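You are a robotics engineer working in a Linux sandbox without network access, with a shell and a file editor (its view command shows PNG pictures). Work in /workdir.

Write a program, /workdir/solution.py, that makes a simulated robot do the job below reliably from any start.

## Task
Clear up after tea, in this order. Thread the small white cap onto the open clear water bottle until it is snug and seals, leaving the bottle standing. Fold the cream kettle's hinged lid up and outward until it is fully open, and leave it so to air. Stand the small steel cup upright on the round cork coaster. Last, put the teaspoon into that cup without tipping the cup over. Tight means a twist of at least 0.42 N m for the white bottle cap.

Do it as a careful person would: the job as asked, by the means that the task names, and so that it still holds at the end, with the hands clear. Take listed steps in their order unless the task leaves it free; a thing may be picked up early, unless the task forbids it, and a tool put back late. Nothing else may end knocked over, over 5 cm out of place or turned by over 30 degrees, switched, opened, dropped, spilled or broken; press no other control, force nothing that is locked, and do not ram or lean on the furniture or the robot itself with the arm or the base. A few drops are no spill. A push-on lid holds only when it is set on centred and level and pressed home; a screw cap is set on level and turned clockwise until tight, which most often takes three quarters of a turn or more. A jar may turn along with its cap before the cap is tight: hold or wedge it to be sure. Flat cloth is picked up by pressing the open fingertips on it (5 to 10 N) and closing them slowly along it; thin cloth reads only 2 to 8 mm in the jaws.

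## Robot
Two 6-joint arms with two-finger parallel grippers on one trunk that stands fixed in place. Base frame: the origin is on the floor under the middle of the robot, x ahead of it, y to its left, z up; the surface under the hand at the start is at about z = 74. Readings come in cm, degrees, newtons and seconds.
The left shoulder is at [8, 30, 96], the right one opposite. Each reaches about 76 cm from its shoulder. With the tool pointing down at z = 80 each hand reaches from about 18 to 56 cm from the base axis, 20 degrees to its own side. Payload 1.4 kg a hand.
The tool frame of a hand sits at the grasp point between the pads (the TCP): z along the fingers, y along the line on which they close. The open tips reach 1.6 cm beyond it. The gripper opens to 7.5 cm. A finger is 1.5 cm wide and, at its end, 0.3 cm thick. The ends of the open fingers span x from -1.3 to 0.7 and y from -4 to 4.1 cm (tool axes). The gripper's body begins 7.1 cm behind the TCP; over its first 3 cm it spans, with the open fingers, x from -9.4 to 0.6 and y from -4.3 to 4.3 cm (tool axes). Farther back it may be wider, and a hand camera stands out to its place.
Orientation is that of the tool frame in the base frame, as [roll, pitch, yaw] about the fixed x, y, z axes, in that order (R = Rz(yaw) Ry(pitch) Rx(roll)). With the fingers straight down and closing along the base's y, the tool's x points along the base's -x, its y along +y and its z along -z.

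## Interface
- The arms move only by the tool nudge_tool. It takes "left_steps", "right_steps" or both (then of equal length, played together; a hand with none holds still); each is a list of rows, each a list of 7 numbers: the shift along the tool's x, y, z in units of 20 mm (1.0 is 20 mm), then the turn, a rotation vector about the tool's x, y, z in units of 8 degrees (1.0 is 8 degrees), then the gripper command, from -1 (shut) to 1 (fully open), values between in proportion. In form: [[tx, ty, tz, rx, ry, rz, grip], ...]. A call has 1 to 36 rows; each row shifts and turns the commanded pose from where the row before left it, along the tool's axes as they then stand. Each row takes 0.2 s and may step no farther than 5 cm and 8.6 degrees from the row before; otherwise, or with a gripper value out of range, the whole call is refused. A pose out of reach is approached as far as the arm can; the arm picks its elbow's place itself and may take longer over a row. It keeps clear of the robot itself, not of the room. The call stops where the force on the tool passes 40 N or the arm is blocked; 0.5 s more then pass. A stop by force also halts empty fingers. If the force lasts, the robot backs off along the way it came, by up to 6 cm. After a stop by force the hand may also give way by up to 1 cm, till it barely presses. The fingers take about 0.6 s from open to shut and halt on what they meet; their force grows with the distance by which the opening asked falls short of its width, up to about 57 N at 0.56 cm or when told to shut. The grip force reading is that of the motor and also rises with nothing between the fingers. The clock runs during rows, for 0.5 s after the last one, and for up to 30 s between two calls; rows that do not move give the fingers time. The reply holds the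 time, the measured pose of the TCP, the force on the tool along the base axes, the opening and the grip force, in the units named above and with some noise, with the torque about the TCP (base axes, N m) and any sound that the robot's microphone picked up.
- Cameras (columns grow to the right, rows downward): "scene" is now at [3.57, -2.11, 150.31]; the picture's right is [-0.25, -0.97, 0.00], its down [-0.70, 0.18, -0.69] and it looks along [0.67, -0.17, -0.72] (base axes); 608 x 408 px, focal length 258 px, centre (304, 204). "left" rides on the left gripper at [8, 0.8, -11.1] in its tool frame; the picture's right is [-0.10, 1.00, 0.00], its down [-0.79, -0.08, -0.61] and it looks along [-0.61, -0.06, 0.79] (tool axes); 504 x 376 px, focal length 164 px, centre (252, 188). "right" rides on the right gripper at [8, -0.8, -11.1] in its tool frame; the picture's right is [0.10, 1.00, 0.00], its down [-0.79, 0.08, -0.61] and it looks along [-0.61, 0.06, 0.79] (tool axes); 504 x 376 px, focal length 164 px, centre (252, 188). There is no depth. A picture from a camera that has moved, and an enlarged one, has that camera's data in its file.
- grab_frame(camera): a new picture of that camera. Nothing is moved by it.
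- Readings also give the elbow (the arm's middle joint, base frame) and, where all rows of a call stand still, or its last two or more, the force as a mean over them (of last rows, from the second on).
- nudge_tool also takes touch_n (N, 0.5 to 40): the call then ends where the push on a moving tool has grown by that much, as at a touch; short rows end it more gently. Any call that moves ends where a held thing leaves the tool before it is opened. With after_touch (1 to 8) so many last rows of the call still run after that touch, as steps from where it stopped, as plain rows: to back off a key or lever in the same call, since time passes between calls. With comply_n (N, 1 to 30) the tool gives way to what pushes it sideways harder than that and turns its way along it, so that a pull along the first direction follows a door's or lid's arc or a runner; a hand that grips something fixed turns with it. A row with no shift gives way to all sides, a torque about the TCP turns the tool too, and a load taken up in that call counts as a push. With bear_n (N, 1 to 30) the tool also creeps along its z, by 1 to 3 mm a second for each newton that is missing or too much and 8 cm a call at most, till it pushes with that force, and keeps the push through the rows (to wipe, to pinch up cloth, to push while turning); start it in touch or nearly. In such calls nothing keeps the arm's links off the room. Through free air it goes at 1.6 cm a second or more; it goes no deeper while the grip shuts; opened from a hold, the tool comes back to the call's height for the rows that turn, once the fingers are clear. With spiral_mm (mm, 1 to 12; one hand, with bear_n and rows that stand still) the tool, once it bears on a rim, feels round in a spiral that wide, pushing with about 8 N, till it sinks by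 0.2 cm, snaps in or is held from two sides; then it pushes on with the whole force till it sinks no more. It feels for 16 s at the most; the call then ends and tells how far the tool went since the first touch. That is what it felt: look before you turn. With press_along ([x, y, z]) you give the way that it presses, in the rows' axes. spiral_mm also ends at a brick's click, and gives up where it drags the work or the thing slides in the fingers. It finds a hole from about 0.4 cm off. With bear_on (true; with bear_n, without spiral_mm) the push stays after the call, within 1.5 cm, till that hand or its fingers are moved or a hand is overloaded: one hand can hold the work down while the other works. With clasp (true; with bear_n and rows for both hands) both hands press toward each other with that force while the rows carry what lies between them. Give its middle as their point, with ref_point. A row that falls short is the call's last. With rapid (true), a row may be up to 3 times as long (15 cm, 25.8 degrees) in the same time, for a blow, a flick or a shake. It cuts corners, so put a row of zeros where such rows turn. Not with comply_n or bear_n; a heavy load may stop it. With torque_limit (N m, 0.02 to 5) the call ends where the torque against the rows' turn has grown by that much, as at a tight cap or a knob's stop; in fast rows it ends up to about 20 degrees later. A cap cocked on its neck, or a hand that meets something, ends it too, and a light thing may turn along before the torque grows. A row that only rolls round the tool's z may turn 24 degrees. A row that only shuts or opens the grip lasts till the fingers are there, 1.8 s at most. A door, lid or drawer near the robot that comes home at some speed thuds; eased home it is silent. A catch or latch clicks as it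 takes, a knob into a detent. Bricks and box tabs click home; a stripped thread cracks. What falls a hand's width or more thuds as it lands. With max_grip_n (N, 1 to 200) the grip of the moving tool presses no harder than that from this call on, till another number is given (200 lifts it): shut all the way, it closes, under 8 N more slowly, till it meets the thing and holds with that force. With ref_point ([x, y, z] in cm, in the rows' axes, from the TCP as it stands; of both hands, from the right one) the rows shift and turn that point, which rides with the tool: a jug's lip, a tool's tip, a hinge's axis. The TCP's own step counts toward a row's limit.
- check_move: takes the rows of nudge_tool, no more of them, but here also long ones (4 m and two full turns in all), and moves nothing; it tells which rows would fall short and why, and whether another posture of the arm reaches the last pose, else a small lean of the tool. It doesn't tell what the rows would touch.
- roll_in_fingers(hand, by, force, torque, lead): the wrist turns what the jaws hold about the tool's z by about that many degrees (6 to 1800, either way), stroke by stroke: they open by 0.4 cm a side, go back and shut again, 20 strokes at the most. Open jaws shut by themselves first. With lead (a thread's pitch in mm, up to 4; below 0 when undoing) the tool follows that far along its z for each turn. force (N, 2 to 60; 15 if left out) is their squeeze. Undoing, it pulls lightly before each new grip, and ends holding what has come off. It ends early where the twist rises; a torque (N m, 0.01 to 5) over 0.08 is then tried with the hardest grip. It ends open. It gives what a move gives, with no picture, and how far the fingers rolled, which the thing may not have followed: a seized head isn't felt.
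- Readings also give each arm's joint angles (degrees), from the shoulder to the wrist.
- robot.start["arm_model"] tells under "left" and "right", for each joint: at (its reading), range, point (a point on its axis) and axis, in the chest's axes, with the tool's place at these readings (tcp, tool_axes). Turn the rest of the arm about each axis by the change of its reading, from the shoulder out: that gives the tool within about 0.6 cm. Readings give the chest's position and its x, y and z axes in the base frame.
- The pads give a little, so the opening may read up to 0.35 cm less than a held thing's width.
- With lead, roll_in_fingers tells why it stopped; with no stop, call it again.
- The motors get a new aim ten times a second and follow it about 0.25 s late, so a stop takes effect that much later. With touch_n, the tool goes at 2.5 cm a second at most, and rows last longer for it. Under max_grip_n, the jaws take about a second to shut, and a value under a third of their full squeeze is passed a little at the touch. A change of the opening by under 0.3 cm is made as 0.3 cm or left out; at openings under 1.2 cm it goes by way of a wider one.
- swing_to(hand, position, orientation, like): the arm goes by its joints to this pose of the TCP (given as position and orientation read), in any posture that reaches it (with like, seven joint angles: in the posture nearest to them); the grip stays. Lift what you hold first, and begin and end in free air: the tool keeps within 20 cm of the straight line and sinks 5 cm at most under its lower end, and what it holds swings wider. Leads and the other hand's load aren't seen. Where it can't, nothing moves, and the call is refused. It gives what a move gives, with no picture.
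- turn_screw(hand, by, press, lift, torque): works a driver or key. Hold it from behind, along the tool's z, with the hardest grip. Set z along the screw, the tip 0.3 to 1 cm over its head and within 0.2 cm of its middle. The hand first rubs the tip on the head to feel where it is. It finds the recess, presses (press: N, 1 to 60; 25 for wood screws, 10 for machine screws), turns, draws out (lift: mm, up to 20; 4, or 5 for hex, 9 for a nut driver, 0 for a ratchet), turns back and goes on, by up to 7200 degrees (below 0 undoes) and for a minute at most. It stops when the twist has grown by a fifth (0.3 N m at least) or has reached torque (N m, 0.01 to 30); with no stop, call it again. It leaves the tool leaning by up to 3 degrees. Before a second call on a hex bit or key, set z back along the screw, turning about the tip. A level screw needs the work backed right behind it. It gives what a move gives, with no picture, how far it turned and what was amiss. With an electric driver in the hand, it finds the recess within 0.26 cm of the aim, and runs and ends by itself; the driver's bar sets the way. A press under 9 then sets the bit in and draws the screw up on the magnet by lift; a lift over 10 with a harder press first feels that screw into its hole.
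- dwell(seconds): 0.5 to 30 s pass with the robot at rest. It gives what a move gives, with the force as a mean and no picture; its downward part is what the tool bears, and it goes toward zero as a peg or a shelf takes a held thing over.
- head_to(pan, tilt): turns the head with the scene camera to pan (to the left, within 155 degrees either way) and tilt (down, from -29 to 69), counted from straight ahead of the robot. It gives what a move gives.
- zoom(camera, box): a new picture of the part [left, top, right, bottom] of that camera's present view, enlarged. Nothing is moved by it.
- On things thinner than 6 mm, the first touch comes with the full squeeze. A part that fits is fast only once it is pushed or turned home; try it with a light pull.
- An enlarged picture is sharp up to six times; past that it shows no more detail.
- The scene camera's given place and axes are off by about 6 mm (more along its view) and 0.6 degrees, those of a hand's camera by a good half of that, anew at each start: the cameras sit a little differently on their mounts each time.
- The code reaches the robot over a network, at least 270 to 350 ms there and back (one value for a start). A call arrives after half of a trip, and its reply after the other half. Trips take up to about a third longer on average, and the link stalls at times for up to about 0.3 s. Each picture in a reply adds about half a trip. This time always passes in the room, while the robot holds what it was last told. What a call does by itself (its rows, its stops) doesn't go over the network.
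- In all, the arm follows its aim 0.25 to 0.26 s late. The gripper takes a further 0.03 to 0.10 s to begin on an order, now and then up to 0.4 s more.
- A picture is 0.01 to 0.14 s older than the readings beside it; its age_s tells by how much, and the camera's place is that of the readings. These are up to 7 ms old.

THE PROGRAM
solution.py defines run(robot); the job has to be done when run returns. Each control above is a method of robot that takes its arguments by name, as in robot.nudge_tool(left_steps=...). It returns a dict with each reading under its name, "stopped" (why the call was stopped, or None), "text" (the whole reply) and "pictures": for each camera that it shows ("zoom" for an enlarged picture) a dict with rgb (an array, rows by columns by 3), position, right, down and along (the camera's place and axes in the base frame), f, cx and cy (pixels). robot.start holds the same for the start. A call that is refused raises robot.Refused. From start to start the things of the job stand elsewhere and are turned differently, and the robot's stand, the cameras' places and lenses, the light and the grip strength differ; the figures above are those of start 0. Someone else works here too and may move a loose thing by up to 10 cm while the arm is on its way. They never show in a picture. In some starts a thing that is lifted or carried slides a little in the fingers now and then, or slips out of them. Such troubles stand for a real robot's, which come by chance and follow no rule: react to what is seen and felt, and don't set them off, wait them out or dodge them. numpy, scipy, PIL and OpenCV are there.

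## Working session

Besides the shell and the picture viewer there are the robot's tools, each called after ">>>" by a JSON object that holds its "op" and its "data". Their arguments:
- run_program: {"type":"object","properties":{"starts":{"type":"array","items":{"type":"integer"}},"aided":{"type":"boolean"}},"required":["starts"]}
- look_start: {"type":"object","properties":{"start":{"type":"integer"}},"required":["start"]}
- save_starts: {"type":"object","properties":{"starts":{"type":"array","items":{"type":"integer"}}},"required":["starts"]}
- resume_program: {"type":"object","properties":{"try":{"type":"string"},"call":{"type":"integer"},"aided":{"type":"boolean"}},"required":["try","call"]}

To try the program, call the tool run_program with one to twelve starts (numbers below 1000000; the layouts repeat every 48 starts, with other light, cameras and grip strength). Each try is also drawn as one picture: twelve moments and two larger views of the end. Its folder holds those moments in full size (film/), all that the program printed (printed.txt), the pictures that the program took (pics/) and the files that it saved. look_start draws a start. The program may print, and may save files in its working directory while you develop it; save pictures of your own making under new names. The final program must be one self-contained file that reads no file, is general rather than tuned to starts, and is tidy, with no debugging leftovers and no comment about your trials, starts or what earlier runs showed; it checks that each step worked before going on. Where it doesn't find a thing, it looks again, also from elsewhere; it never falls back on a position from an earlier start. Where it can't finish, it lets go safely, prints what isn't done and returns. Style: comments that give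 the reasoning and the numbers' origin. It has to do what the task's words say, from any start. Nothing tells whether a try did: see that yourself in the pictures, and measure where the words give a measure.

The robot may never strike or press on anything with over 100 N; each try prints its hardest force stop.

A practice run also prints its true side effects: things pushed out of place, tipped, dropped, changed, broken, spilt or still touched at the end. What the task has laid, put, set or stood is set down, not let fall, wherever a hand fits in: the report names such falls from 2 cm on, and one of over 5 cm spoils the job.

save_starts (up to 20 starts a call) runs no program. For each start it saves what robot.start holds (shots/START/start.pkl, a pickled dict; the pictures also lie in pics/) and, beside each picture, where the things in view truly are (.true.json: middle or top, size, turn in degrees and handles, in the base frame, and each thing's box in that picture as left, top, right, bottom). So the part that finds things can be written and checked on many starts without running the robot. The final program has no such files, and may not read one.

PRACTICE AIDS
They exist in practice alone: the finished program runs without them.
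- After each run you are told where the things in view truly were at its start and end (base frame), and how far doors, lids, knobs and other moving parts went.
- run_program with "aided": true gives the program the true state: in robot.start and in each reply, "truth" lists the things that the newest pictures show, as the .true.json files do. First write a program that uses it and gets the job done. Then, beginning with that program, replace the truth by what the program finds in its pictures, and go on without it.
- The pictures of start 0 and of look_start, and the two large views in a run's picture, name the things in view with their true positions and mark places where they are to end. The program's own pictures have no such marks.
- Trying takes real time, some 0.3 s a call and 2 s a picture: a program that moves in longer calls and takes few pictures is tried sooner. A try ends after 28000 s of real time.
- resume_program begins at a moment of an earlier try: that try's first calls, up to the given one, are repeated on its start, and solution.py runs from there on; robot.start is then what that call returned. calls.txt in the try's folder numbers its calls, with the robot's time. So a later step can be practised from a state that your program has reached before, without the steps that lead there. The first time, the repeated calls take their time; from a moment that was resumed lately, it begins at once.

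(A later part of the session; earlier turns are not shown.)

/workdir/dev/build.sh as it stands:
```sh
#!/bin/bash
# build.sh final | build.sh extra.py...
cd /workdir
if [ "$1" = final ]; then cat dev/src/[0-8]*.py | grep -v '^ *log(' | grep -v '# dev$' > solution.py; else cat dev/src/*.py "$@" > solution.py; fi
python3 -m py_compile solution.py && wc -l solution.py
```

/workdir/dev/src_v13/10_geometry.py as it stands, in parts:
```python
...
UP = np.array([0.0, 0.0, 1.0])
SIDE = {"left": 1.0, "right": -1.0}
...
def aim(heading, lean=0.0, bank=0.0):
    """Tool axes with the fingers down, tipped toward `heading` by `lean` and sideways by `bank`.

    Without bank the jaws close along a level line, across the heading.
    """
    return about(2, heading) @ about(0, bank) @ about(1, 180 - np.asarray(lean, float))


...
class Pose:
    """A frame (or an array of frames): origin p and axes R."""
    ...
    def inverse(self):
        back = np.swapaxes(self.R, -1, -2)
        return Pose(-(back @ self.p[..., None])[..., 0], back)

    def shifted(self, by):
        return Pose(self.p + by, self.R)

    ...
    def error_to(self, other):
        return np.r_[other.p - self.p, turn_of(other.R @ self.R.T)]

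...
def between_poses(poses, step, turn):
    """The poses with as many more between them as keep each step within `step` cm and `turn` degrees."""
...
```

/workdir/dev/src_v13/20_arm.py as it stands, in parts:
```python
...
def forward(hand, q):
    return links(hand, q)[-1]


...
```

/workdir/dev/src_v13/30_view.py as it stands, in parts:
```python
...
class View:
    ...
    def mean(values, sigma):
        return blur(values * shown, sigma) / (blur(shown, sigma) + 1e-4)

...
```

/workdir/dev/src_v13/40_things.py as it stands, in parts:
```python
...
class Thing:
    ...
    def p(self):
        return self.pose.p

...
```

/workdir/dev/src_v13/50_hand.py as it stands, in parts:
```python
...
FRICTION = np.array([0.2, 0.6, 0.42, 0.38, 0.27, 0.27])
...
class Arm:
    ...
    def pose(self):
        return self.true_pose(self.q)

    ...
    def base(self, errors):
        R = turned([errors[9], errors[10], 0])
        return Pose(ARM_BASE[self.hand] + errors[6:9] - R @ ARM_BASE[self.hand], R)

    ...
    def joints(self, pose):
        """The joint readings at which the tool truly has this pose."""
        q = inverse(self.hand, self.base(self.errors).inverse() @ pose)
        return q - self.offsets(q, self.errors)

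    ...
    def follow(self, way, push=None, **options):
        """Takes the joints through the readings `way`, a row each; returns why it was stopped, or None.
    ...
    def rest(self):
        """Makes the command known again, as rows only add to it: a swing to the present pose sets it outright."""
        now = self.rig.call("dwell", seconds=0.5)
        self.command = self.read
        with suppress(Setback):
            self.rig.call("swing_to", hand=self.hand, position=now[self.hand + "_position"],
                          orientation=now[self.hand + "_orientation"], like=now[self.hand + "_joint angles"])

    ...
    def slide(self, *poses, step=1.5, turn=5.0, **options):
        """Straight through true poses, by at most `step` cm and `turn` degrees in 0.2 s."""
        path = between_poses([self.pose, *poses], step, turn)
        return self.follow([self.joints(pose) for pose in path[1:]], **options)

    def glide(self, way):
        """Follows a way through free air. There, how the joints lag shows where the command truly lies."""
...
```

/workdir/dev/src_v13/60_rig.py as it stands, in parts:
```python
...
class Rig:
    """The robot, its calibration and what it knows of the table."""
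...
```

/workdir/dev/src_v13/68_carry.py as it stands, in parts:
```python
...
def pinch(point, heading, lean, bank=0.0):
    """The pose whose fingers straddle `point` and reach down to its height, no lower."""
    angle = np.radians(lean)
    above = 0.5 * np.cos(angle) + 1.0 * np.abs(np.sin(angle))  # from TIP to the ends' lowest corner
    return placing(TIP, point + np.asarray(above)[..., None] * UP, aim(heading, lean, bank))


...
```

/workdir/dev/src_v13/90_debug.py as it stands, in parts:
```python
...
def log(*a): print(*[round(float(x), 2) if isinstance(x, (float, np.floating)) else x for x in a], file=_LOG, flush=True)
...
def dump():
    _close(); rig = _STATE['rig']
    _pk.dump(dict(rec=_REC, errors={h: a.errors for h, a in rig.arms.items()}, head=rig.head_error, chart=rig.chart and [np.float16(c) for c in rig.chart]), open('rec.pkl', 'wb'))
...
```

```bash
cd /workdir && cat > dev/x55.py <<'E'

def _err(arm,pose): return np.linalg.norm(arm.pose.error_to(pose) * [1, 1, 0.5, 0.08, 0.08, 0.08])
def _way(arm,*poses,step=1.5): return [arm.joints(on) for on in between_poses([arm.pose, *poses], step, 5.0)[1:]]
def vA(arm,pose):
    arm.glide(_way(arm,pose))
def vB(arm,pose):
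    arm.follow(_way(arm,pose))
def vC(arm,pose):
    way=_way(arm,pose); before = way[-2] if len(way) > 1 else arm.q
    arm.follow(way)
    lead = inverse(arm.hand, arm.command) - arm.q
    moving = (np.abs(way[-1] - before) > 0.3) & (np.abs(arm.q - before) > 0.15)
    if moving[1:4].any(): moving[1:4]=True
    arm.command = forward(arm.hand, arm.q + np.where(moving, (lead + FRICTION * np.sign(way[-1] - before)) / 2, lead))
def vD(arm,pose):
    aim_=pose.shifted(-arm.off)
    arm.slide(aim_.shifted(2*UP),aim_,step=0.7)
    arm.off=arm.off+arm.pose.p-pose.p
def run(robot):
    rig=Rig(robot); arm=rig.arms['left']; rnd=np.random.default_rng(1)
    arm.slide(arm.pose.shifted(12*UP))
    for elbow in (40,50,65,90):
        xs=np.arange(30,70,0.1); P=pinch(np.column_stack([xs,0*xs+28,0*xs+99]),0*xs-10,0*xs+40)
        k=np.abs(arm.joints(P)[:,2]-elbow).argmin(); base=P[k]
        arm.slide(base); arm.rest()
        dirs=rnd.normal(size=(6,3)); dirs*=1.5/np.linalg.norm(dirs,axis=1,keepdims=True); dirs[:,0]=-np.abs(dirs[:,0])
        for name,v in (('A',vA),('B',vB),('C',vC),('D',vD)):
            arm.rest()
            for d in dirs:
                arm.slide(base.shifted(d)); arm.off=np.zeros(3); zs=[]
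                for t in range(6):
                    v(arm,base); zs.append(arm.pose.p[2]-base.p[2])
                    if _err(arm,base)<0.15: break
                log('=',elbow,name,len(zs),_err(arm,base),np.array(zs),arm.pose.p[:2]-base.p[:2])
    dump()
E
dev/build.sh dev/x55.py
```

```text
1905 solution.py
```

>>> {"op": "run_program", "data": {"starts": [36]}}

```text
start 36: the program ran to its end; ended at 475 s after 352 calls; force stops 0; side effects: none; picture: runs/062_start36/film.png
truly, at the start (base frame, cm): water bottle middle [61.5, 13.0, 82.9], turned 178.0 degrees; kettle lid middle [71.2, -4.9, 93.9], turned to -0.0 degrees (shut 0.0, open 82.0); steel cup middle [48.6, -28.6, 76.6], turned -6.0 degrees; coaster middle [45.4, 2.6, 74.3], turned 135.0 degrees; teaspoon middle [40.4, -16.6, 74.7], turned -100.0 degrees; white bottle cap middle [60.9, 21.0, 74.8], turned -180.0 degrees; battery middle [60.5, -51.0, 74.5], turned 90.0 degrees; battery middle [63.0, -51.0, 74.5], turned -100.0 degrees; used battery box middle [58.0, -60.5, 76.2], turned -180.0 degrees; wipe pack lid middle [74.5, 41.5, 79.0], turned to -0.0 degrees (shut 0.0, open 150.0); wet wipe pack middle [74.5, 41.5, 76.6], turned 112.0 degrees; drying cloth middle [77.9, -37.2, 74.1], its own corners [[88.5, -21.3, 74.2], [62.9, -26.3, 74.5], [67.7, -52.2, 74.1], [93.2, -47.1, 74.3]], 100% lying open; kettle switch middle [76.4, -14.7, 76.2], turned to -0.0 degrees (shut 0.0, open 14.0); kettle middle [74.0, -5.0, 83.8], turned 0.0 degrees
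truly, at the end (base frame, cm): water bottle middle [61.5, 13.0, 82.9], turned 178.0 degrees; kettle lid middle [71.2, -4.9, 93.9], turned to -0.0 degrees (shut 0.0, open 82.0); steel cup middle [48.6, -28.6, 76.6], turned -6.0 degrees; coaster middle [45.4, 2.6, 74.3], turned 135.0 degrees; teaspoon middle [40.4, -16.6, 74.7], turned -100.0 degrees; white bottle cap middle [60.9, 21.0, 74.8], turned -180.0 degrees; battery middle [60.5, -51.0, 74.5], turned 90.0 degrees; wipe pack lid middle [74.5, 41.5, 79.0], turned to -0.0 degrees (shut 0.0, open 150.0); battery middle [63.0, -51.0, 74.5], turned -100.0 degrees; wet wipe pack middle [74.5, 41.5, 76.6], turned 112.0 degrees; used battery box middle [58.0, -60.5, 76.2], turned -180.0 degrees; drying cloth middle [77.9, -37.2, 74.1], its own corners [[88.5, -21.3, 74.2], [62.9, -26.3, 74.5], [67.7, -52.2, 74.1], [93.2, -47.1, 74.3]], 100% lying open; kettle switch middle [76.4, -14.7, 76.2], turned to -0.0 degrees (shut 0.0, open 14.0); kettle middle [74.0, -5.0, 83.8], turned 0.0 degrees; steel flask middle [92.0, 22.9, 84.6], turned 60.0 degrees
truly, parts that move: kettle lid turns from 0 (shut) to 82 (open) degrees: -0 at the start, -0 to -0 on the way, -0 at the end; wipe pack lid turns from 0 (shut) to 150 (open) degrees: -0 at the start, -0 to -0 on the way, -0 at the end; kettle switch turns from 0 (shut) to 14 (open) degrees: -0 at the start, -0 to -0 on the way, -0 at the end
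```

```bash
cd /workdir && grep '^=' $(ls -d runs/*_start36 | tail -1)/log.txt | cut -c1-200
```

```text
= 40 A 2 0.13 [ 0.27 -0.09] [-0.05  0.11]
= 40 A 2 0.13 [-0.3   0.21] [-0.07 -0.03]
= 40 A 6 0.29 [ 0.48 -0.56  0.21 -0.17  0.9  -0.26] [0.19 0.18]
= 40 A 5 0.06 [ 0.19 -0.48  0.05  0.17  0.07] [0.02 0.05]
= 40 A 3 0.09 [ 0.34 -0.41  0.1 ] [-0.07  0.04]
= 40 A 2 0.1 [0.43 0.11] [0.05 0.07]
= 40 B 6 0.13 [ 0.32 -0.45  0.38 -0.27  0.35  0.09] [0.04 0.11]
= 40 B 1 0.14 [0.25] [-0.01 -0.07]
= 40 B 6 0.14 [ 0.49  0.1   0.03 -0.38 -0.17  0.02] [ 0.12 -0.05]
= 40 B 1 0.14 [0.08] [-0.08 -0.11]
= 40 B 1 0.14 [0.28] [0.   0.01]
= 40 B 1 0.14 [0.13] [-0.06 -0.11]
= 40 C 4 0.14 [ 0.02 -0.07 -0.01  0.23] [-0.08 -0.02]
= 40 C 2 0.1 [0.28 0.17] [ 0.   -0.04]
= 40 C 6 0.17 [ 0.36 -0.14  0.05 -0.39  0.34 -0.2 ] [0.07 0.11]
= 40 C 2 0.11 [0.34 0.11] [ 0.05 -0.08]
= 40 C 2 0.08 [ 0.23 -0.01] [-0.08  0.02]
= 40 C 2 0.09 [ 0.08 -0.  ] [-0.09 -0.01]
= 40 D 1 0.14 [-0.26] [0.02 0.05]
= 40 D 6 0.34 [-0.31 -0.14  0.11  0.05 -0.11  0.13] [ 0.02 -0.33]
= 40 D 2 0.1 [-0.26 -0.13] [ 0.02 -0.06]
= 40 D 1 0.15 [-0.26] [-0.03 -0.04]
= 40 D 6 0.28 [-0.47 -0.09  0.13 -0.12  0.18 -0.05] [-0.06 -0.27]
= 40 D 2 0.11 [-0.63  0.06] [-0.08 -0.06]
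= 50 A 1 0.09 [0.16] [-0.02  0.02]
= 50 A 1 0.09 [0.02] [-0.06 -0.06]
= 50 A 6 0.39 [ 0.06 -0.46 -0.32  0.61  0.37 -0.75] [-0.03 -0.1 ]
= 50 A 4 0.14 [ 0.03 -0.06 -0.31 -0.21] [ 0.06 -0.05]
= 50 A 2 0.12 [0.36 0.21] [0.04 0.04]
= 50 A 3 0.09 [ 0.39  0.25 -0.13] [-0.04 -0.  ]
= 50 B 1 0.14 [0.26] [-0.04 -0.01]
= 50 B 1 0.14 [-0.26] [ 0.   -0.05]
= 50 B 1 0.11 [0.09] [0.01 0.1 ]
= 50 B 6 0.17 [0.13 0.04 0.04 0.04 0.04 0.05] [-0.17  0.02]
= 50 B 3 0.13 [0.33 0.1  0.04] [ 0.06 -0.11]
= 50 B 2 0.13 [0.32 0.12] [-0.01 -0.11]
= 50 C 1 0.1 [0.15] [-0.05  0.01]
= 50 C 4 0.14 [-0.35 -0.34  0.09 -0.04] [ 0.07 -0.11]
= 50 C 3 0.05 [0.76 0.3  0.03] [-0.01  0.04]
= 50 C 2 0.07 [ 0.57 -0.05] [ 0.05 -0.03]
= 50 C 1 0.09 [-0.08] [-0.07  0.02]
= 50 C 2 0.13 [ 0.35 -0.23] [-0.02  0.05]
= 50 D 4 0.06 [-0.6   0.31 -0.06  0.03] [-0.01 -0.04]
= 50 D 3 0.14 [-0.48  0.06  0.09] [-0.08 -0.1 ]
= 50 D 6 0.12 [-0.57 -0.    0.17  0.02 -0.   -0.09] [-0.07 -0.07]
= 50 D 3 0.14 [-0.5  -0.   -0.03] [-0.07 -0.11]
= 50 D 3 0.15 [-0.67  0.18 -0.05] [0.01 0.14]
= 50 D 6 0.11 [-0.84  0.4  -0.1  -0.25  0.18 -0.12] [ 0.02 -0.06]
= 65 A 1 0.12 [0.18] [-0.03  0.08]
= 65 A 1 0.07 [0.05] [0.   0.06]
= 65 A 2 0.08 [-0.22  0.15] [0.   0.02]
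= 65 A 2 0.1 [0.19 0.13] [0.06 0.04]
= 65 A 1 0.13 [0.2] [-0.05 -0.06]
= 65 A 1 0.08 [-0.08] [-0.05 -0.04]
= 65 B 1 0.05 [0.04] [-0.04 -0.03]
= 65 B 1 0.1 [-0.02] [-0.05  0.09]
= 65 B 1 0.07 [-0.04] [-0.05  0.05]
= 65 B 1 0.11 [0.14] [-0.08  0.04]
= 65 B 2 0.04 [0.22 0.01] [ 0.01 -0.03]
= 65 B 1 0.07 [-0.] [ 0.   -0.07]
= 65 C 2 0.07 [ 0.09 -0.09] [0.05 0.01]
= 65 C 1 0.14 [-0.13] [0.   0.12]
= 65 C 1 0.12 [-0.19] [-0.03 -0.06]
= 65 C 2 0.13 [ 0.4  -0.07] [0.07 0.1 ]
= 65 C 5 0.09 [-0.39 -0.65 -0.33 -0.23 -0.07] [-0.03 -0.07]
= 65 C 3 0.15 [ 0.26  0.2  -0.08] [-0.01  0.14]
= 65 D 2 0.13 [-0.32  0.09] [ 0.07 -0.09]
= 65 D 2 0.09 [-0.33  0.06] [-0.05 -0.06]
= 65 D 2 0.15 [-0.41 -0.04] [0.   0.14]
= 65 D 3 0.12 [-0.45  0.06 -0.02] [-0.03 -0.11]
= 65 D 2 0.08 [-0.49  0.1 ] [0.04 0.02]
= 65 D 2 0.07 [-0.51  0.12] [0.03 0.02]
= 90 A 1 0.07 [0.12] [ 0.01 -0.  ]
= 90 A 3 0.1 [-0.42  0.18 -0.16] [-0.03  0.05]
= 90 A 1 0.14 [-0.13] [-0.13 -0.01]
= 90 A 1 0.05 [-0.06] [ 0.03 -0.01]
= 90 A 1 0.05 [-0.05] [-0.01  0.03]
= 90 A 1 0.09 [-0.] [-0.05 -0.07]
= 90 B 1 0.08 [-0.15] [0.03 0.01]
= 90 B 1 0.09 [-0.12] [0.01 0.06]
= 90 B 1 0.04 [-0.02] [-0.04  0.02]
= 90 B 1 0.08 [-0.05] [-0.07  0.02]
= 90 B 1 0.12 [-0.15] [-0.09 -0.03]
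= 90 B 1 0.09 [-0.1] [ 0.02 -0.07]
= 90 C 1 0.14 [-0.1] [-0.01  0.13]
= 90 C 3 0.06 [-0.24  0.16  0.02] [-0.01  0.06]
= 90 C 1 0.04 [0.06] [0.   0.01]
= 90 C 1 0.06 [0.09] [-0.02  0.01]
= 90 C 1 0.09 [-0.02] [-0.05  0.07]
= 90 C 1 0.04 [0.05] [-0.01 -0.01]
= 90 D 1 0.07 [-0.03] [-0.03  0.06]
= 90 D 1 0.07 [-0.] [0.01 0.07]
= 90 D 1 0.06 [-0.1] [0.01 0.03]
= 90 D 1 0.13 [-0.19] [-0.08 -0.03]
= 90 D 1 0.09 [-0.15] [-0.03  0.03]
= 90 D 1 0.04 [-0.03] [0.03 0.01]
```

```bash
cd /workdir && grep -n "glide\|\.reach(\|\.rest()\|\.send(\|touch_n\|bear_n\|rapid\|comply" dev/src/[0-8]*.py | cut -c1-170; cat > dev/x56.py <<'E'

W=np.array([1, 1, 0.5, 0.08, 0.08, 0.08])
def _err(arm,pose): return np.linalg.norm(arm.pose.error_to(pose) * W)
def _way(arm,*poses,step=1.5): return [arm.joints(on) for on in between_poses([arm.pose, *poses], step, 5.0)[1:]]
def vA(arm,pose):
    arm.glide(_way(arm,pose))
def vB(arm,pose):
    arm.follow(_way(arm,pose))
def vG(arm,pose):
    was=arm.pose.p-pose.p
    arm.follow(_way(arm,pose.shifted(-arm.off)))
    miss=arm.pose.p-pose.p
    arm.off=arm.off+np.where(miss*was>0,np.sign(miss)*np.minimum(abs(miss),abs(was)),0)*(0.7 if arm.t else 0)
def run(robot):
    rig=Rig(robot)
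    for hand in SIDE:
        arm=rig.arms[hand]; s=SIDE[hand]
        arm.slide(arm.pose.shifted(12*UP))
        bases=[]
        for elbow,lean in ((42,40),(55,60),(75,20),(110,30)):
            xs=np.arange(25,75,0.1); P=pinch(np.column_stack([xs,0*xs+30*s,0*xs+101]),0*xs-10*s,0*xs+lean)
            bases.append((elbow,P[np.abs(arm.joints(P)[:,2]-elbow).argmin()]))
        for name,v in (('A',vA),('B',vB),('G',vG)):
            arm.rest(); rnd=np.random.default_rng(2)
            for elbow,base in bases:
                dirs=rnd.normal(size=(4,3)); dirs*=2.5/np.linalg.norm(dirs,axis=1,keepdims=True); dirs[:,0]=-np.abs(dirs[:,0]); dirs[:,2]=np.minimum(dirs[:,2],1.5)
                for d in dirs:
                    arm.slide(base.shifted(d)); arm.off=np.zeros(3); es=[]
                    for arm.t in range(6):
                        v(arm,base); es.append([*(arm.pose.p-base.p),_err(arm,base)])
                        if _err(arm,base)<0.15: break
                    log('=',json.dumps([hand,elbow,name,np.round(es,3).tolist()]))
        arm.slide(Pose([35,30*s,101],aim(0,30)))
    dump()
import json
E
dev/build.sh dev/x56.py
```

```text
dev/src/50_hand.py:133:        return self.send(commands, **options)
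dev/src/50_hand.py:137:        longer = 3 if options.get("rapid") else 1
dev/src/50_hand.py:147:                    arm.rest()
dev/src/50_hand.py:176:    def glide(self, way):
dev/src/50_hand.py:180:            self.rest()
dev/src/50_hand.py:193:            self.glide([self.joints(on) for on in between_poses([self.pose, pose], step, 5.0)[1:]])
dev/src/50_hand.py:196:        self.rest()  # if something holds the hand, the tries have wound up its command
dev/src/50_hand.py:280:        self.glide(way[kept[1:] + [len(way) - 1]])
dev/src/50_hand.py:282:            self.reach(pose, within=0.4)
dev/src/68_carry.py:49:    arm.reach(grip.shifted(2.6 * UP), within=0.2)  # the fingertips are just above even the cup's rim
dev/src/68_carry.py:52:    arm.reach(grip, step=0.6)
dev/src/68_carry.py:83:    arm.reach(end.shifted(1.0 * UP))
dev/src/70_bottle.py:83:    arm.reach(grip.shifted(-4 * ahead))
dev/src/70_bottle.py:94:        arm.reach(grip.shifted(-4 * ahead))
dev/src/70_bottle.py:96:    arm.reach(grip, step=0.6, within=0.35)  # finer corrections would only roll the bottle along a finger
dev/src/70_bottle.py:120:    arm.reach(over(0.5), within=0.15)
dev/src/70_bottle.py:162:    arm.glide(sweep(heading_of(arm.pose.R), start, 6))
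dev/src/70_bottle.py:163:    arm.reach(on_cap(rig, start, lean))
dev/src/75_kettle.py:86:        if helper.send([helper.pushing(helper_q, -f * UP) for f in np.linspace(press, force, steps)[1:]]):
dev/src/75_kettle.py:93:        stopped = arm.send([arm.pushing(q, f * UP) for f in tug], rapid=True)
dev/src/75_kettle.py:114:    arm.reach(grip, step=0.6, within=0.25)
dev/src/75_kettle.py:121:    helper.reach(spout.shifted(0.6 * UP), step=0.6, within=0.25)
dev/src/75_kettle.py:125:    helper.reach(under_lid(kettle, -side, *prop, -2.5), within=0.3)
dev/src/80_cup.py:108:    arm.reach(end.shifted(back), step=0.8, within=0.2)
dev/src/85_run.py:34:                arm.slide(arm.pose.shifted((TABLE - arm.pose.p[2]) * UP), step=0.5, touch_n=10)
1905 solution.py
```

>>> {"op": "run_program", "data": {"starts": [18,165,5,26]}}

```text
start 18: the program ran to its end; ended at 404 s after 297 calls; force stops 0; side effects: none; picture: runs/063_start18/film.png
truly, at the start (base frame, cm): water bottle middle [54.4, 11.1, 82.9], turned -65.0 degrees; kettle lid middle [72.6, -9.9, 93.9], turned to -0.0 degrees (shut 0.0, open 82.0); steel cup middle [57.0, -30.0, 76.6], turned -120.0 degrees; coaster middle [54.2, -13.9, 74.3], turned 81.0 degrees; teaspoon middle [37.7, -5.7, 74.7], turned 166.0 degrees; white bottle cap middle [62.3, 16.0, 74.8], turned -180.0 degrees; battery middle [60.5, -56.0, 74.5], turned 90.0 degrees; wipe pack lid middle [74.5, 36.5, 79.0], turned to -0.0 degrees (shut 0.0, open 150.0); wet wipe pack middle [74.5, 36.5, 76.6], turned 112.0 degrees; battery middle [63.0, -56.0, 74.5], turned -100.0 degrees; kettle middle [75.4, -10.0, 83.8], turned 0.0 degrees; kettle switch middle [77.8, -19.7, 76.2], turned to -0.0 degrees (shut 0.0, open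 14.0); used battery box middle [58.0, -65.5, 76.2], turned -180.0 degrees; drying cloth middle [77.9, -42.2, 74.1], its own corners [[88.5, -26.3, 74.2], [62.9, -31.3, 74.5], [67.7, -57.2, 74.1], [93.2, -52.1, 74.3]], 100% lying open
truly, at the end (base frame, cm): water bottle middle [54.4, 11.1, 82.9], turned -65.0 degrees; kettle lid middle [72.6, -9.9, 93.9], turned to -0.0 degrees (shut 0.0, open 82.0); steel cup middle [57.0, -30.0, 76.6], turned -120.0 degrees; coaster middle [54.2, -13.9, 74.3], turned 81.0 degrees; teaspoon middle [37.7, -5.7, 74.7], turned 166.0 degrees; white bottle cap middle [62.3, 16.0, 74.8], turned -180.0 degrees
truly, parts that move: kettle lid turns from 0 (shut) to 82 (open) degrees: -0 at the start, -0 to -0 on the way, -0 at the end; wipe pack lid turns from 0 (shut) to 150 (open) degrees: -0 at the start, -0 to -0 on the way, -0 at the end; kettle switch turns from 0 (shut) to 14 (open) degrees: -0 at the start, -0 to -0 on the way, -0 at the end

start 165: the program ran to its end; ended at 410 s after 288 calls; force stops 0; side effects: none; picture: runs/063_start165/film.png
truly, at the start (base frame, cm): water bottle middle [44.6, 7.3, 82.9], turned 152.0 degrees; kettle lid middle [64.6, 8.1, 93.9], turned to -0.0 degrees (shut 0.0, open 82.0); steel cup middle [59.2, -20.6, 76.6], turned -69.0 degrees; coaster middle [50.3, -3.2, 74.3], turned -55.0 degrees; teaspoon middle [33.9, -6.5, 74.7], turned -58.0 degrees; white bottle cap middle [38.9, 19.1, 74.8], turned -135.0 degrees; wipe pack lid middle [37.5, 53.8, 79.0], turned to -0.0 degrees (shut 0.0, open 150.0); wet wipe pack middle [37.4, 53.7, 76.6], turned 157.0 degrees; steel flask middle [63.0, 52.9, 84.6], turned 105.0 degrees; kettle middle [66.6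, 10.0, 83.8], turned 45.0 degrees; blue bottle cap middle [76.2, 32.2, 89.8], turned -135.0 degrees; frosted bottle middle [76.2, 32.2, 82.1], turned -135.0 degrees; white strainer collar middle [55.5, 64.5, 75.8], turned -135.0 degrees; crumpled wipe middle [48.7, 71.2, 74.8], its own corners [[51.7, 77.5, 74.5], [43.8, 73.5, 75.0], [44.7, 64.2, 74.9], [55.6, 76.0, 74.3]], 51% lying open
truly, at the end (base frame, cm): water bottle middle [44.6, 7.3, 82.9], turned 152.0 degrees; kettle lid middle [64.6, 8.1, 93.9], turned to -0.0 degrees (shut 0.0, open 82.0); steel cup middle [59.2, -20.6, 76.6], turned -69.0 degrees; coaster middle [50.3, -3.2, 74.3], turned -55.0 degrees; teaspoon middle [33.9, -6.5, 74.7], turned -58.0 degrees; white bottle cap middle [38.9, 19.1, 74.8], turned -135.0 degrees; wipe pack lid middle [37.5, 53.8, 79.0], turned to -0.0 degrees (shut 0.0, open 150.0); wet wipe pack middle [37.4, 53.7, 76.6], turned 157.0 degrees; steel flask middle [63.0, 52.9, 84.6], turned 105.0 degrees; kettle middle [66.6, 10.0, 83.8], turned 45.0 degrees; blue bottle cap middle [76.2, 32.2, 89.8], turned -135.0 degrees
truly, parts that move: kettle lid turns from 0 (shut) to 82 (open) degrees: -0 at the start, -0 to -0 on the way, -0 at the end; wipe pack lid turns from 0 (shut) to 150 (open) degrees: -0 at the start, -0 to -0 on the way, -0 at the end; kettle switch turns from 0 (shut) to 14 (open) degrees: -0 at the start, -0 to -0 on the way, -0 at the end

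start 5: the program ran to its end; ended at 420 s after 309 calls; force stops 0; side effects: none; picture: runs/063_start5/film.png
truly, at the start (base frame, cm): water bottle middle [38.9, 8.8, 82.9], turned 59.0 degrees; kettle lid middle [61.6, -4.9, 93.9], turned to -0.0 degrees (shut 0.0, open 82.0); steel cup middle [44.8, -27.7, 76.6], turned 5.0 degrees; coaster middle [45.0, -6.5, 74.3], turned 6.0 degrees; teaspoon middle [28.0, -7.2, 74.7], turned 84.0 degrees; white bottle cap middle [51.3, 21.0, 74.8], turned -180.0 degrees; battery middle [55.5, -51.0, 74.5], turned 90.0 degrees; battery middle [58.0, -51.0, 74.5], turned -100.0 degrees; wipe pack lid middle [69.5, 41.5, 79.0], turned to -0.0 degrees (shut 0.0, open 150.0); kettle switch middle [66.8, -14.7, 76.2], turned to -0.0 degrees (shut 0.0, open 14.0); wet wipe pack middle [69.5, 41.5, 76.6], turned 112.0 degrees; kettle middle [64.4, -5.0, 83.8], turned 0.0 degrees; used battery box middle [53.0, -60.5, 76.2], turned -180.0 degrees; drying cloth middle [72.9, -37.2, 74.1], its own corners [[83.5, -21.3, 74.2], [57.9, -26.3, 74.5], [62.7, -52.2, 74.1], [88.2, -47.1, 74.3]], 100% lying open
truly, at the end (base frame, cm): water bottle middle [38.9, 8.8, 82.9], turned 59.0 degrees; kettle lid middle [61.6, -4.9, 93.9], turned to -0.0 degrees (shut 0.0, open 82.0); steel cup middle [44.8, -27.7, 76.6], turned 5.0 degrees; coaster middle [45.0, -6.5, 74.3], turned 6.0 degrees; teaspoon middle [28.0, -7.2, 74.7], turned 84.0 degrees; white bottle cap middle [51.3, 21.0, 74.8], turned -180.0 degrees; battery middle [55.5, -51.0, 74.5], turned 90.0 degrees; battery middle [58.0, -51.0, 74.5], turned -100.0 degrees; wipe pack lid middle [69.5, 41.5, 79.0], turned to -0.0 degrees (shut 0.0,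 open 150.0); used battery box middle [53.0, -60.5, 76.2], turned -180.0 degrees; kettle switch middle [66.8, -14.7, 76.2], turned to -0.0 degrees (shut 0.0, open 14.0); kettle middle [64.4, -5.0, 83.8], turned 0.0 degrees; wet wipe pack middle [69.5, 41.5, 76.6], turned 112.0 degrees
truly, parts that move: kettle lid turns from 0 (shut) to 82 (open) degrees: -0 at the start, -0 to -0 on the way, -0 at the end; wipe pack lid turns from 0 (shut) to 150 (open) degrees: -0 at the start, -0 to -0 on the way, -0 at the end; kettle switch turns from 0 (shut) to 14 (open) degrees: -0 at the start, -0 to -0 on the way, -0 at the end

start 26: the program ran to its end; ended at 415 s after 298 calls; force stops 0; side effects: none; picture: runs/063_start26/film.png
truly, at the start (base frame, cm): water bottle middle [35.4, 8.2, 82.9], turned 2.0 degrees; kettle lid middle [64.7, -4.9, 93.9], turned to -0.0 degrees (shut 0.0, open 82.0); steel cup middle [45.0, -28.5, 76.6], turned -35.0 degrees; coaster middle [47.6, 4.0, 74.3], turned -134.0 degrees; teaspoon middle [36.2, -9.6, 74.7], turned -77.0 degrees; white bottle cap middle [54.4, 21.0, 74.8], turned -180.0 degrees; battery middle [60.5, -51.0, 74.5], turned 90.0 degrees; battery middle [63.0, -51.0, 74.5], turned -100.0 degrees; kettle switch middle [69.9, -14.7, 76.2], turned to -0.0 degrees (shut 0.0, open 14.0); wipe pack lid middle [74.5, 41.5, 79.0], turned to -0.0 degrees (shut 0.0, open 150.0); used battery box middle [58.0, -60.5, 76.2], turned -180.0 degrees; kettle middle [67.5, -5.0, 83.8], turned 0.0 degrees; wet wipe pack middle [74.5, 41.5, 76.6], turned 112.0 degrees; drying cloth middle [77.9, -37.2, 74.1], its own corners [[88.5, -21.3, 74.2], [62.9, -26.3, 74.5], [67.7, -52.2, 74.1], [93.2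, -47.1, 74.3]], 100% lying open
truly, at the end (base frame, cm): water bottle middle [35.4, 8.2, 82.9], turned 2.0 degrees; kettle lid middle [64.7, -4.9, 93.9], turned to -0.0 degrees (shut 0.0, open 82.0); steel cup middle [45.0, -28.5, 76.6], turned -35.0 degrees; coaster middle [47.6, 4.0, 74.3], turned -134.0 degrees; teaspoon middle [36.2, -9.6, 74.7], turned -77.0 degrees; white bottle cap middle [54.4, 21.0, 74.8], turned -180.0 degrees; battery middle [60.5, -51.0, 74.5], turned 90.0 degrees; battery middle [63.0, -51.0, 74.5], turned -100.0 degrees
truly, parts that move: kettle lid turns from 0 (shut) to 82 (open) degrees: -0 at the start, -0 to -0 on the way, -0 at the end; kettle switch turns from 0 (shut) to 14 (open) degrees: -0 at the start, -0 to -0 on the way, -0 at the end; wipe pack lid turns from 0 (shut) to 150 (open) degrees: -0 at the start, -0 to -0 on the way, -0 at the end
```

```bash
cd /workdir && cat > dev/bench.py <<'E'
import sys,glob,json,numpy as np
np.set_printoptions(precision=2,suppress=True)
D=[]
for f in sorted(glob.glob(f'runs/{sys.argv[1]}_*/log.txt')):
    for l in open(f):
        if l.startswith('='): D.append([f.split('/')[1]]+json.loads(l[2:]))
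def stat(sel):
    first=np.array([d[4][0] for d in sel]); last=np.array([d[4][-1] for d in sel]); n=np.array([len(d[4]) for d in sel]); allz=np.array([abs(e[2]) for d in sel for e in d[4]])
    return f'n={len(sel)} tries {n.mean():.2f} fail {(last[:,3]>=0.15).sum()} first rms {np.sqrt((first[:,:3]**2).mean(0))} bias {first[:,:3].mean(0)} maxz {allz.max():.2f} worst last {last[:,3].max():.2f}'
for e in sorted({d[2] for d in D}):
    for v in sorted({d[3] for d in D}): print(e,v,stat([d for d in D if d[2]==e and d[3]==v]))
for r in sorted({d[0] for d in D}):
  for h in ('left','right'):
    for v in sorted({d[3] for d in D}): print(r,h,v,stat([d for d in D if d[0]==r and d[3]==v and d[1]==h]))
E
python3 dev/bench.py 063
```

```text
42 A n=32 tries 2.00 fail 2 first rms [0.11 0.09 0.2 ] bias [ 0.01 -0.02  0.1 ] maxz 1.08 worst last 0.34
42 B n=32 tries 1.59 fail 0 first rms [0.1  0.08 0.18] bias [-0.02 -0.03  0.11] maxz 0.55 worst last 0.15
42 G n=32 tries 1.88 fail 3 first rms [0.1  0.07 0.2 ] bias [-0.02 -0.02  0.12] maxz 0.87 worst last 0.31
55 A n=32 tries 2.62 fail 4 first rms [0.09 0.1  0.34] bias [0.01 0.03 0.11] maxz 0.65 worst last 0.36
55 B n=32 tries 2.91 fail 3 first rms [0.1  0.09 0.38] bias [-0.04  0.02  0.08] maxz 0.99 worst last 0.21
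55 G n=32 tries 2.22 fail 1 first rms [0.07 0.1  0.36] bias [-0.02  0.01  0.15] maxz 0.81 worst last 0.17
75 A n=32 tries 1.75 fail 0 first rms [0.09 0.09 0.15] bias [ 0.04 -0.02 -0.03] maxz 0.38 worst last 0.15
75 B n=32 tries 1.78 fail 2 first rms [0.1  0.08 0.17] bias [-0.04  0.01 -0.11] maxz 0.55 worst last 0.18
75 G n=32 tries 1.91 fail 0 first rms [0.11 0.1  0.16] bias [-0.06  0.03 -0.1 ] maxz 0.50 worst last 0.14
110 A n=32 tries 1.41 fail 0 first rms [0.09 0.09 0.13] bias [-0.   -0.01 -0.07] maxz 0.27 worst last 0.15
110 B n=32 tries 1.78 fail 1 first rms [0.05 0.08 0.2 ] bias [ 0.01  0.01 -0.18] maxz 0.37 worst last 0.15
110 G n=32 tries 1.41 fail 1 first rms [0.08 0.08 0.2 ] bias [-0.04  0.02 -0.18] maxz 0.32 worst last 0.15
063_start165 left A n=16 tries 1.69 fail 0 first rms [0.06 0.07 0.17] bias [ 0.02 -0.02 -0.  ] maxz 0.43 worst last 0.15
063_start165 left B n=16 tries 1.56 fail 1 first rms [0.08 0.08 0.2 ] bias [-0.03  0.05 -0.02] maxz 0.55 worst last 0.17
063_start165 left G n=16 tries 2.06 fail 0 first rms [0.09 0.09 0.27] bias [-0.04  0.05  0.02] maxz 0.61 worst last 0.14
063_start165 right A n=16 tries 2.00 fail 1 first rms [0.09 0.1  0.22] bias [ 0.03 -0.    0.03] maxz 0.63 worst last 0.34
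063_start165 right B n=16 tries 1.94 fail 1 first rms [0.07 0.08 0.18] bias [-0.01 -0.03 -0.06] maxz 0.36 worst last 0.19
063_start165 right G n=16 tries 1.75 fail 0 first rms [0.13 0.11 0.25] bias [-0.1   0.07 -0.02] maxz 0.81 worst last 0.15
063_start18 left A n=16 tries 2.06 fail 2 first rms [0.1  0.1  0.28] bias [0.05 0.   0.05] maxz 0.65 worst last 0.21
063_start18 left B n=16 tries 1.81 fail 0 first rms [0.1  0.05 0.25] bias [ 0.01 -0.01 -0.04] maxz 0.87 worst last 0.14
063_start18 left G n=16 tries 1.94 fail 1 first rms [0.09 0.1  0.24] bias [-0.04  0.07  0.1 ] maxz 0.62 worst last 0.22
063_start18 right A n=16 tries 2.19 fail 1 first rms [0.12 0.1  0.21] bias [ 0.01 -0.01  0.04] maxz 0.47 worst last 0.18
063_start18 right B n=16 tries 1.62 fail 0 first rms [0.1  0.1  0.12] bias [-0.05 -0.01 -0.04] maxz 0.23 worst last 0.15
063_start18 right G n=16 tries 1.94 fail 0 first rms [0.06 0.07 0.24] bias [-0.04 -0.04 -0.03] maxz 0.53 worst last 0.14
063_start26 left A n=16 tries 2.06 fail 1 first rms [0.1  0.08 0.19] bias [ 0.01  0.   -0.  ] maxz 0.57 worst last 0.36
063_start26 left B n=16 tries 1.94 fail 0 first rms [0.08 0.09 0.26] bias [ 0.   -0.01  0.06] maxz 0.55 worst last 0.14
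063_start26 left G n=16 tries 1.56 fail 2 first rms [0.1  0.07 0.17] bias [-0.06  0.02 -0.05] maxz 0.61 worst last 0.21
063_start26 right A n=16 tries 1.88 fail 1 first rms [0.08 0.08 0.27] bias [-0.   -0.02  0.04] maxz 0.56 worst last 0.25
063_start26 right B n=16 tries 2.12 fail 1 first rms [0.07 0.07 0.37] bias [-0.01 -0.02 -0.05] maxz 0.99 worst last 0.21
063_start26 right G n=16 tries 2.06 fail 1 first rms [0.07 0.08 0.27] bias [ 0.01  0.01 -0.03] maxz 0.87 worst last 0.17
063_start5 left A n=16 tries 1.94 fail 0 first rms [0.09 0.11 0.2 ] bias [-0.01  0.01  0.03] maxz 0.62 worst last 0.15
063_start5 left B n=16 tries 2.81 fail 2 first rms [0.13 0.1  0.17] bias [-0.09  0.07 -0.03] maxz 0.47 worst last 0.18
063_start5 left G n=16 tries 2.06 fail 1 first rms [0.09 0.12 0.27] bias [-0.03 -0.09  0.06] maxz 0.68 worst last 0.31
063_start5 right A n=16 tries 1.75 fail 0 first rms [0.11 0.1  0.21] bias [0.02 0.   0.02] maxz 1.08 worst last 0.15
063_start5 right B n=16 tries 2.31 fail 1 first rms [0.09 0.08 0.33] bias [-0.   -0.02 -0.03] maxz 0.74 worst last 0.16
063_start5 right G n=16 tries 1.44 fail 0 first rms [0.09 0.07 0.21] bias [ 0.02 -0.02 -0.06] maxz 0.58 worst last 0.14
```

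```bash
cd /workdir && grep -n "CAP_SEAT" dev/src/*.py | cut -c1-200; grep -n -A4 "^def pinch" dev/src/*.py; cat dev/ed.py; grep -v '^  #' runs/056_start40/log.txt | cut -c1-220 | tail -40; cat dev/src/85_run.py
```

```text
dev/src/40_things.py:36:CAP_SEAT = 16.95  # the height of the cap's lower edge on the start of the thread; tight, it is 0.5 lower
dev/src/40_things.py:37:CAPPED_BOTTLE = Shape("clear", BOTTLE.pieces + [lathe((2.18, CAP_SEAT - 0.5), (2.18, CAP_SEAT + 1.2))], BOTTLE.posts)
dev/src/70_bottle.py:14:    return pinch(rig.things["bottle"].p + CAP_SEAT * UP, heading, lean)
dev/src/68_carry.py:16:def pinch(point, heading, lean, bank=0.0):
dev/src/68_carry.py-17-    """The pose whose fingers straddle `point` and reach down to its height, no lower."""
dev/src/68_carry.py-18-    angle = np.radians(lean)
dev/src/68_carry.py-19-    above = 0.5 * np.cos(angle) + 1.0 * np.abs(np.sin(angle))  # from TIP to the ends' lowest corner
dev/src/68_carry.py-20-    return placing(TIP, point + np.asarray(above)[..., None] * UP, aim(heading, lean, bank))
def sub(f,a,b,n=1):
    s=open('/workdir/dev/src/'+f).read(); assert s.count(a)==n,(f,a,s.count(a)); open('/workdir/dev/src/'+f,'w').write(s.replace(a,b))
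again coaster right [44.97 -6.57 74.  ] [44.91 -6.66 74.  ] 1.0 0.53 coaster:[44.1, -6.8, 74.3] y-121.0 t0
in hand cup 0.48 [np.float64(0.94), np.float64(0.96)] 0.57 [ 0.25  0.01  0.03  0.    1.39 -0.  ] [44.97 -6.7  77.69] steel cup:[43.6, -6.9, 80.7] y-58.0 t6
spot cup right [44.22 -6.64 74.6 ] 1.0 0.89 steel cup:[43.3, -6.8, 77.2] y-58.0 t0
spot kettle scene [62.37 -9.74 74.  ] 0.89 1.0 kettle:[64.5, -10.0, 83.8] y0.0 t0
spot bottle scene [38.18 12.08 74.  ] 1.0 1.0 water bottle:[37.5, 11.7, 82.9] y167.0 t0
spot coaster scene [44.95 -6.58 74.  ] 1.0 0.67 coaster:[44.1, -6.8, 74.3] y-121.0 t0
spot spoon scene [35.14 -9.86 74.  ] 0.93 1.0 teaspoon:[34.4, -10.0, 74.7] y-90.0 t0
spot cup scene [44.25 -6.59 74.6 ] 0.97 1.0 steel cup:[43.3, -6.8, 77.2] y-58.0 t0
lid 82.0 0.88 kettle:[64.5, -10.0, 83.8] y0.0 t0 kettle lid:[66.6, -10.0, 99.6] yNone tNone
STEP put the spoon into the cup
spoon plan right 180.0 0.0 -105.0 0.55
again spoon right [35.14 -9.86 74.  ] [35.27 -9.95 74.  ] 0.94 1.0 teaspoon:[34.4, -10.0, 74.7] y-90.0 t0
again spoon right [35.27 -9.95 74.  ] [35.22 -9.99 74.  ] 0.98 1.0 teaspoon:[34.4, -10.0, 74.7] y-90.0 t0
SETBACK the spoon isn't between the fingers
spot kettle scene [62.79 -9.76 74.  ] 0.96 0.63 kettle:[64.5, -10.0, 83.8] y0.0 t0
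spot bottle scene [38.17 12.08 74.  ] 1.0 1.0 water bottle:[37.5, 11.7, 82.9] y167.0 t0
spot coaster scene [44.95 -6.58 74.  ] 0.0 0.0 coaster:[44.1, -6.8, 74.3] y-121.0 t0
spot spoon scene [35.24 -9.89 74.  ] 0.99 0.54 teaspoon:[34.4, -10.0, 74.7] y-90.0 t5
spot cup scene [44.25 -6.59 74.6 ] 0.0 0.0 steel cup:[43.3, -6.8, 77.2] y-58.0 t0
spot kettle scene [62.37 -9.74 74.  ] 0.89 1.0 kettle:[64.5, -10.0, 83.8] y0.0 t0
spot bottle scene [38.18 12.08 74.  ] 1.0 1.0 water bottle:[37.5, 11.7, 82.9] y167.0 t0
spot coaster scene [44.95 -6.57 74.  ] 1.0 0.67 coaster:[44.1, -6.8, 74.3] y-121.0 t0
spot spoon scene [35.13 -9.88 74.  ] 0.98 1.0 teaspoon:[34.4, -10.0, 74.7] y-90.0 t5
spot cup scene [44.25 -6.59 74.6 ] 0.97 1.0 steel cup:[43.3, -6.8, 77.2] y-58.0 t0
lid 82.0 0.87 kettle:[64.5, -10.0, 83.8] y0.0 t0 kettle lid:[66.6, -10.0, 99.6] yNone tNone
STEP put the spoon into the cup
spoon plan right 180.0 0.0 -105.0 0.47
again spoon right [35.13 -9.88 74.  ] [ 35.18 -10.01  74.  ] 0.98 1.0 teaspoon:[34.4, -10.0, 74.7] y-90.0 t5
again spoon right [ 35.18 -10.01  74.  ] [ 35.18 -10.02  74.  ] 0.98 1.0 teaspoon:[34.4, -10.0, 74.7] y-90.0 t5
in hand spoon 0.67 [np.float64(0.95), np.float64(0.97)] 0.67 [-0.05  0.06  0.14  0.   -2.05  0.  ] [ 34.83 -10.14  76.76] teaspoon:[34.0, -10.2, 77.6] y-90.0 t1
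again cup right [44.25 -6.59 74.6 ] [44.18 -6.56 74.6 ] 1.0 0.25 steel cup:[43.3, -6.8, 77.2] y-58.0 t0
again cup scene [44.25 -6.59 74.6 ] [44.23 -6.6  74.6 ] 0.98 0.71 steel cup:[43.3, -6.8, 77.2] y-58.0 t0
in hand spoon 0.67 [np.float64(0.92), np.float64(0.88)] 0.67 [ 0.03 -0.03  0.21 -0.   -1.55 -0.  ] [45.78 -1.17 86.24] teaspoon:[44.8, -1.9, 86.8] y-105.0 t42
spot kettle scene [62.37 -9.74 74.  ] 0.89 1.0 kettle:[64.5, -10.0, 83.8] y0.0 t0
spot bottle scene [38.17 12.08 74.  ] 1.0 1.0 water bottle:[37.5, 11.7, 82.9] y167.0 t0
spot coaster scene [44.95 -6.6  74.  ] 1.0 0.53 coaster:[44.1, -6.8, 74.3] y-121.0 t0
spot cup scene [44.24 -6.6  74.6 ] 0.99 0.84 steel cup:[43.3, -6.8, 77.2] y-58.0 t0
spot spoon scene [44.32 -6.57 74.6 ] 0.98 0.88 teaspoon:[44.2, -4.0, 79.4] y-107.0 t40
lid 82.0 0.88 kettle:[64.5, -10.0, 83.8] y0.0 t0 kettle lid:[66.6, -10.0, 99.6] yNone tNone
handle -103.73 0.94 1.0 teaspoon:[44.2, -4.0, 79.4] y-107.0 t40


# ---------------------------------------------------------------------------- the job

Step = namedtuple("Step", "name do holds")
STEPS = (Step("screw the cap onto the bottle", cap_bottle, is_capped),
         Step("open the kettle's lid", open_kettle, is_open),
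         Step("stand the cup on the coaster", stand_cup, is_on_coaster),
         Step("put the spoon into the cup", put_spoon, is_in_cup))
ROUNDS = 16  # one for each step, one for the last check, and the rest for setbacks


def get_bearings(rig):
    """Calibrates and finds all things, as they are in the way of the steps that don't need them."""
    rig.calibrate()
    for name in SHAPES:
        with suppress(Setback):
            rig.locate(name)


def recover(rig):
    """Lets what may have fallen come to rest, and sees what has changed before the arms move."""
    rig.call("dwell", seconds=1.0)
    rig.survey()


def give_up(rig):
    """Clears the hands. A load that can't be put back is lowered till it meets something."""
    with suppress(Setback):
        clear_hands(rig)
    for arm in rig.arms.values():
        with suppress(Setback):
            if arm.load:
                arm.slide(arm.pose.shifted((TABLE - arm.pose.p[2]) * UP), step=0.5, touch_n=10)
            if arm.engaged:
                arm.withdraw(min(arm.gap + 2.4, OPEN))


def run(robot):
    """In each round the hands are cleared, the steps are checked in order, and the first that doesn't hold is done."""
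    rig = Rig(robot)
    to_do, troubled = STEPS, False
    for rounds_left in reversed(range(ROUNDS)):
        try:
            if not rig.things:
                get_bearings(rig)
            elif troubled:
                recover(rig)
            troubled = False
            clear_hands(rig)
            rig.survey()
            to_do = list(STEPS)
            while to_do and to_do[0].holds(rig):
                to_do.pop(0)
            if not to_do:
                print("All is done.")
                return
            if rounds_left:
                log("STEP", to_do[0].name)
                to_do[0].do(rig)
        except Setback as setback:
            print(f"Setback: {setback}.")
            log("SETBACK", setback)
            troubled = True
    give_up(rig)
    print(f"Not done: {'; '.join(step.name for step in to_do)}.")
```

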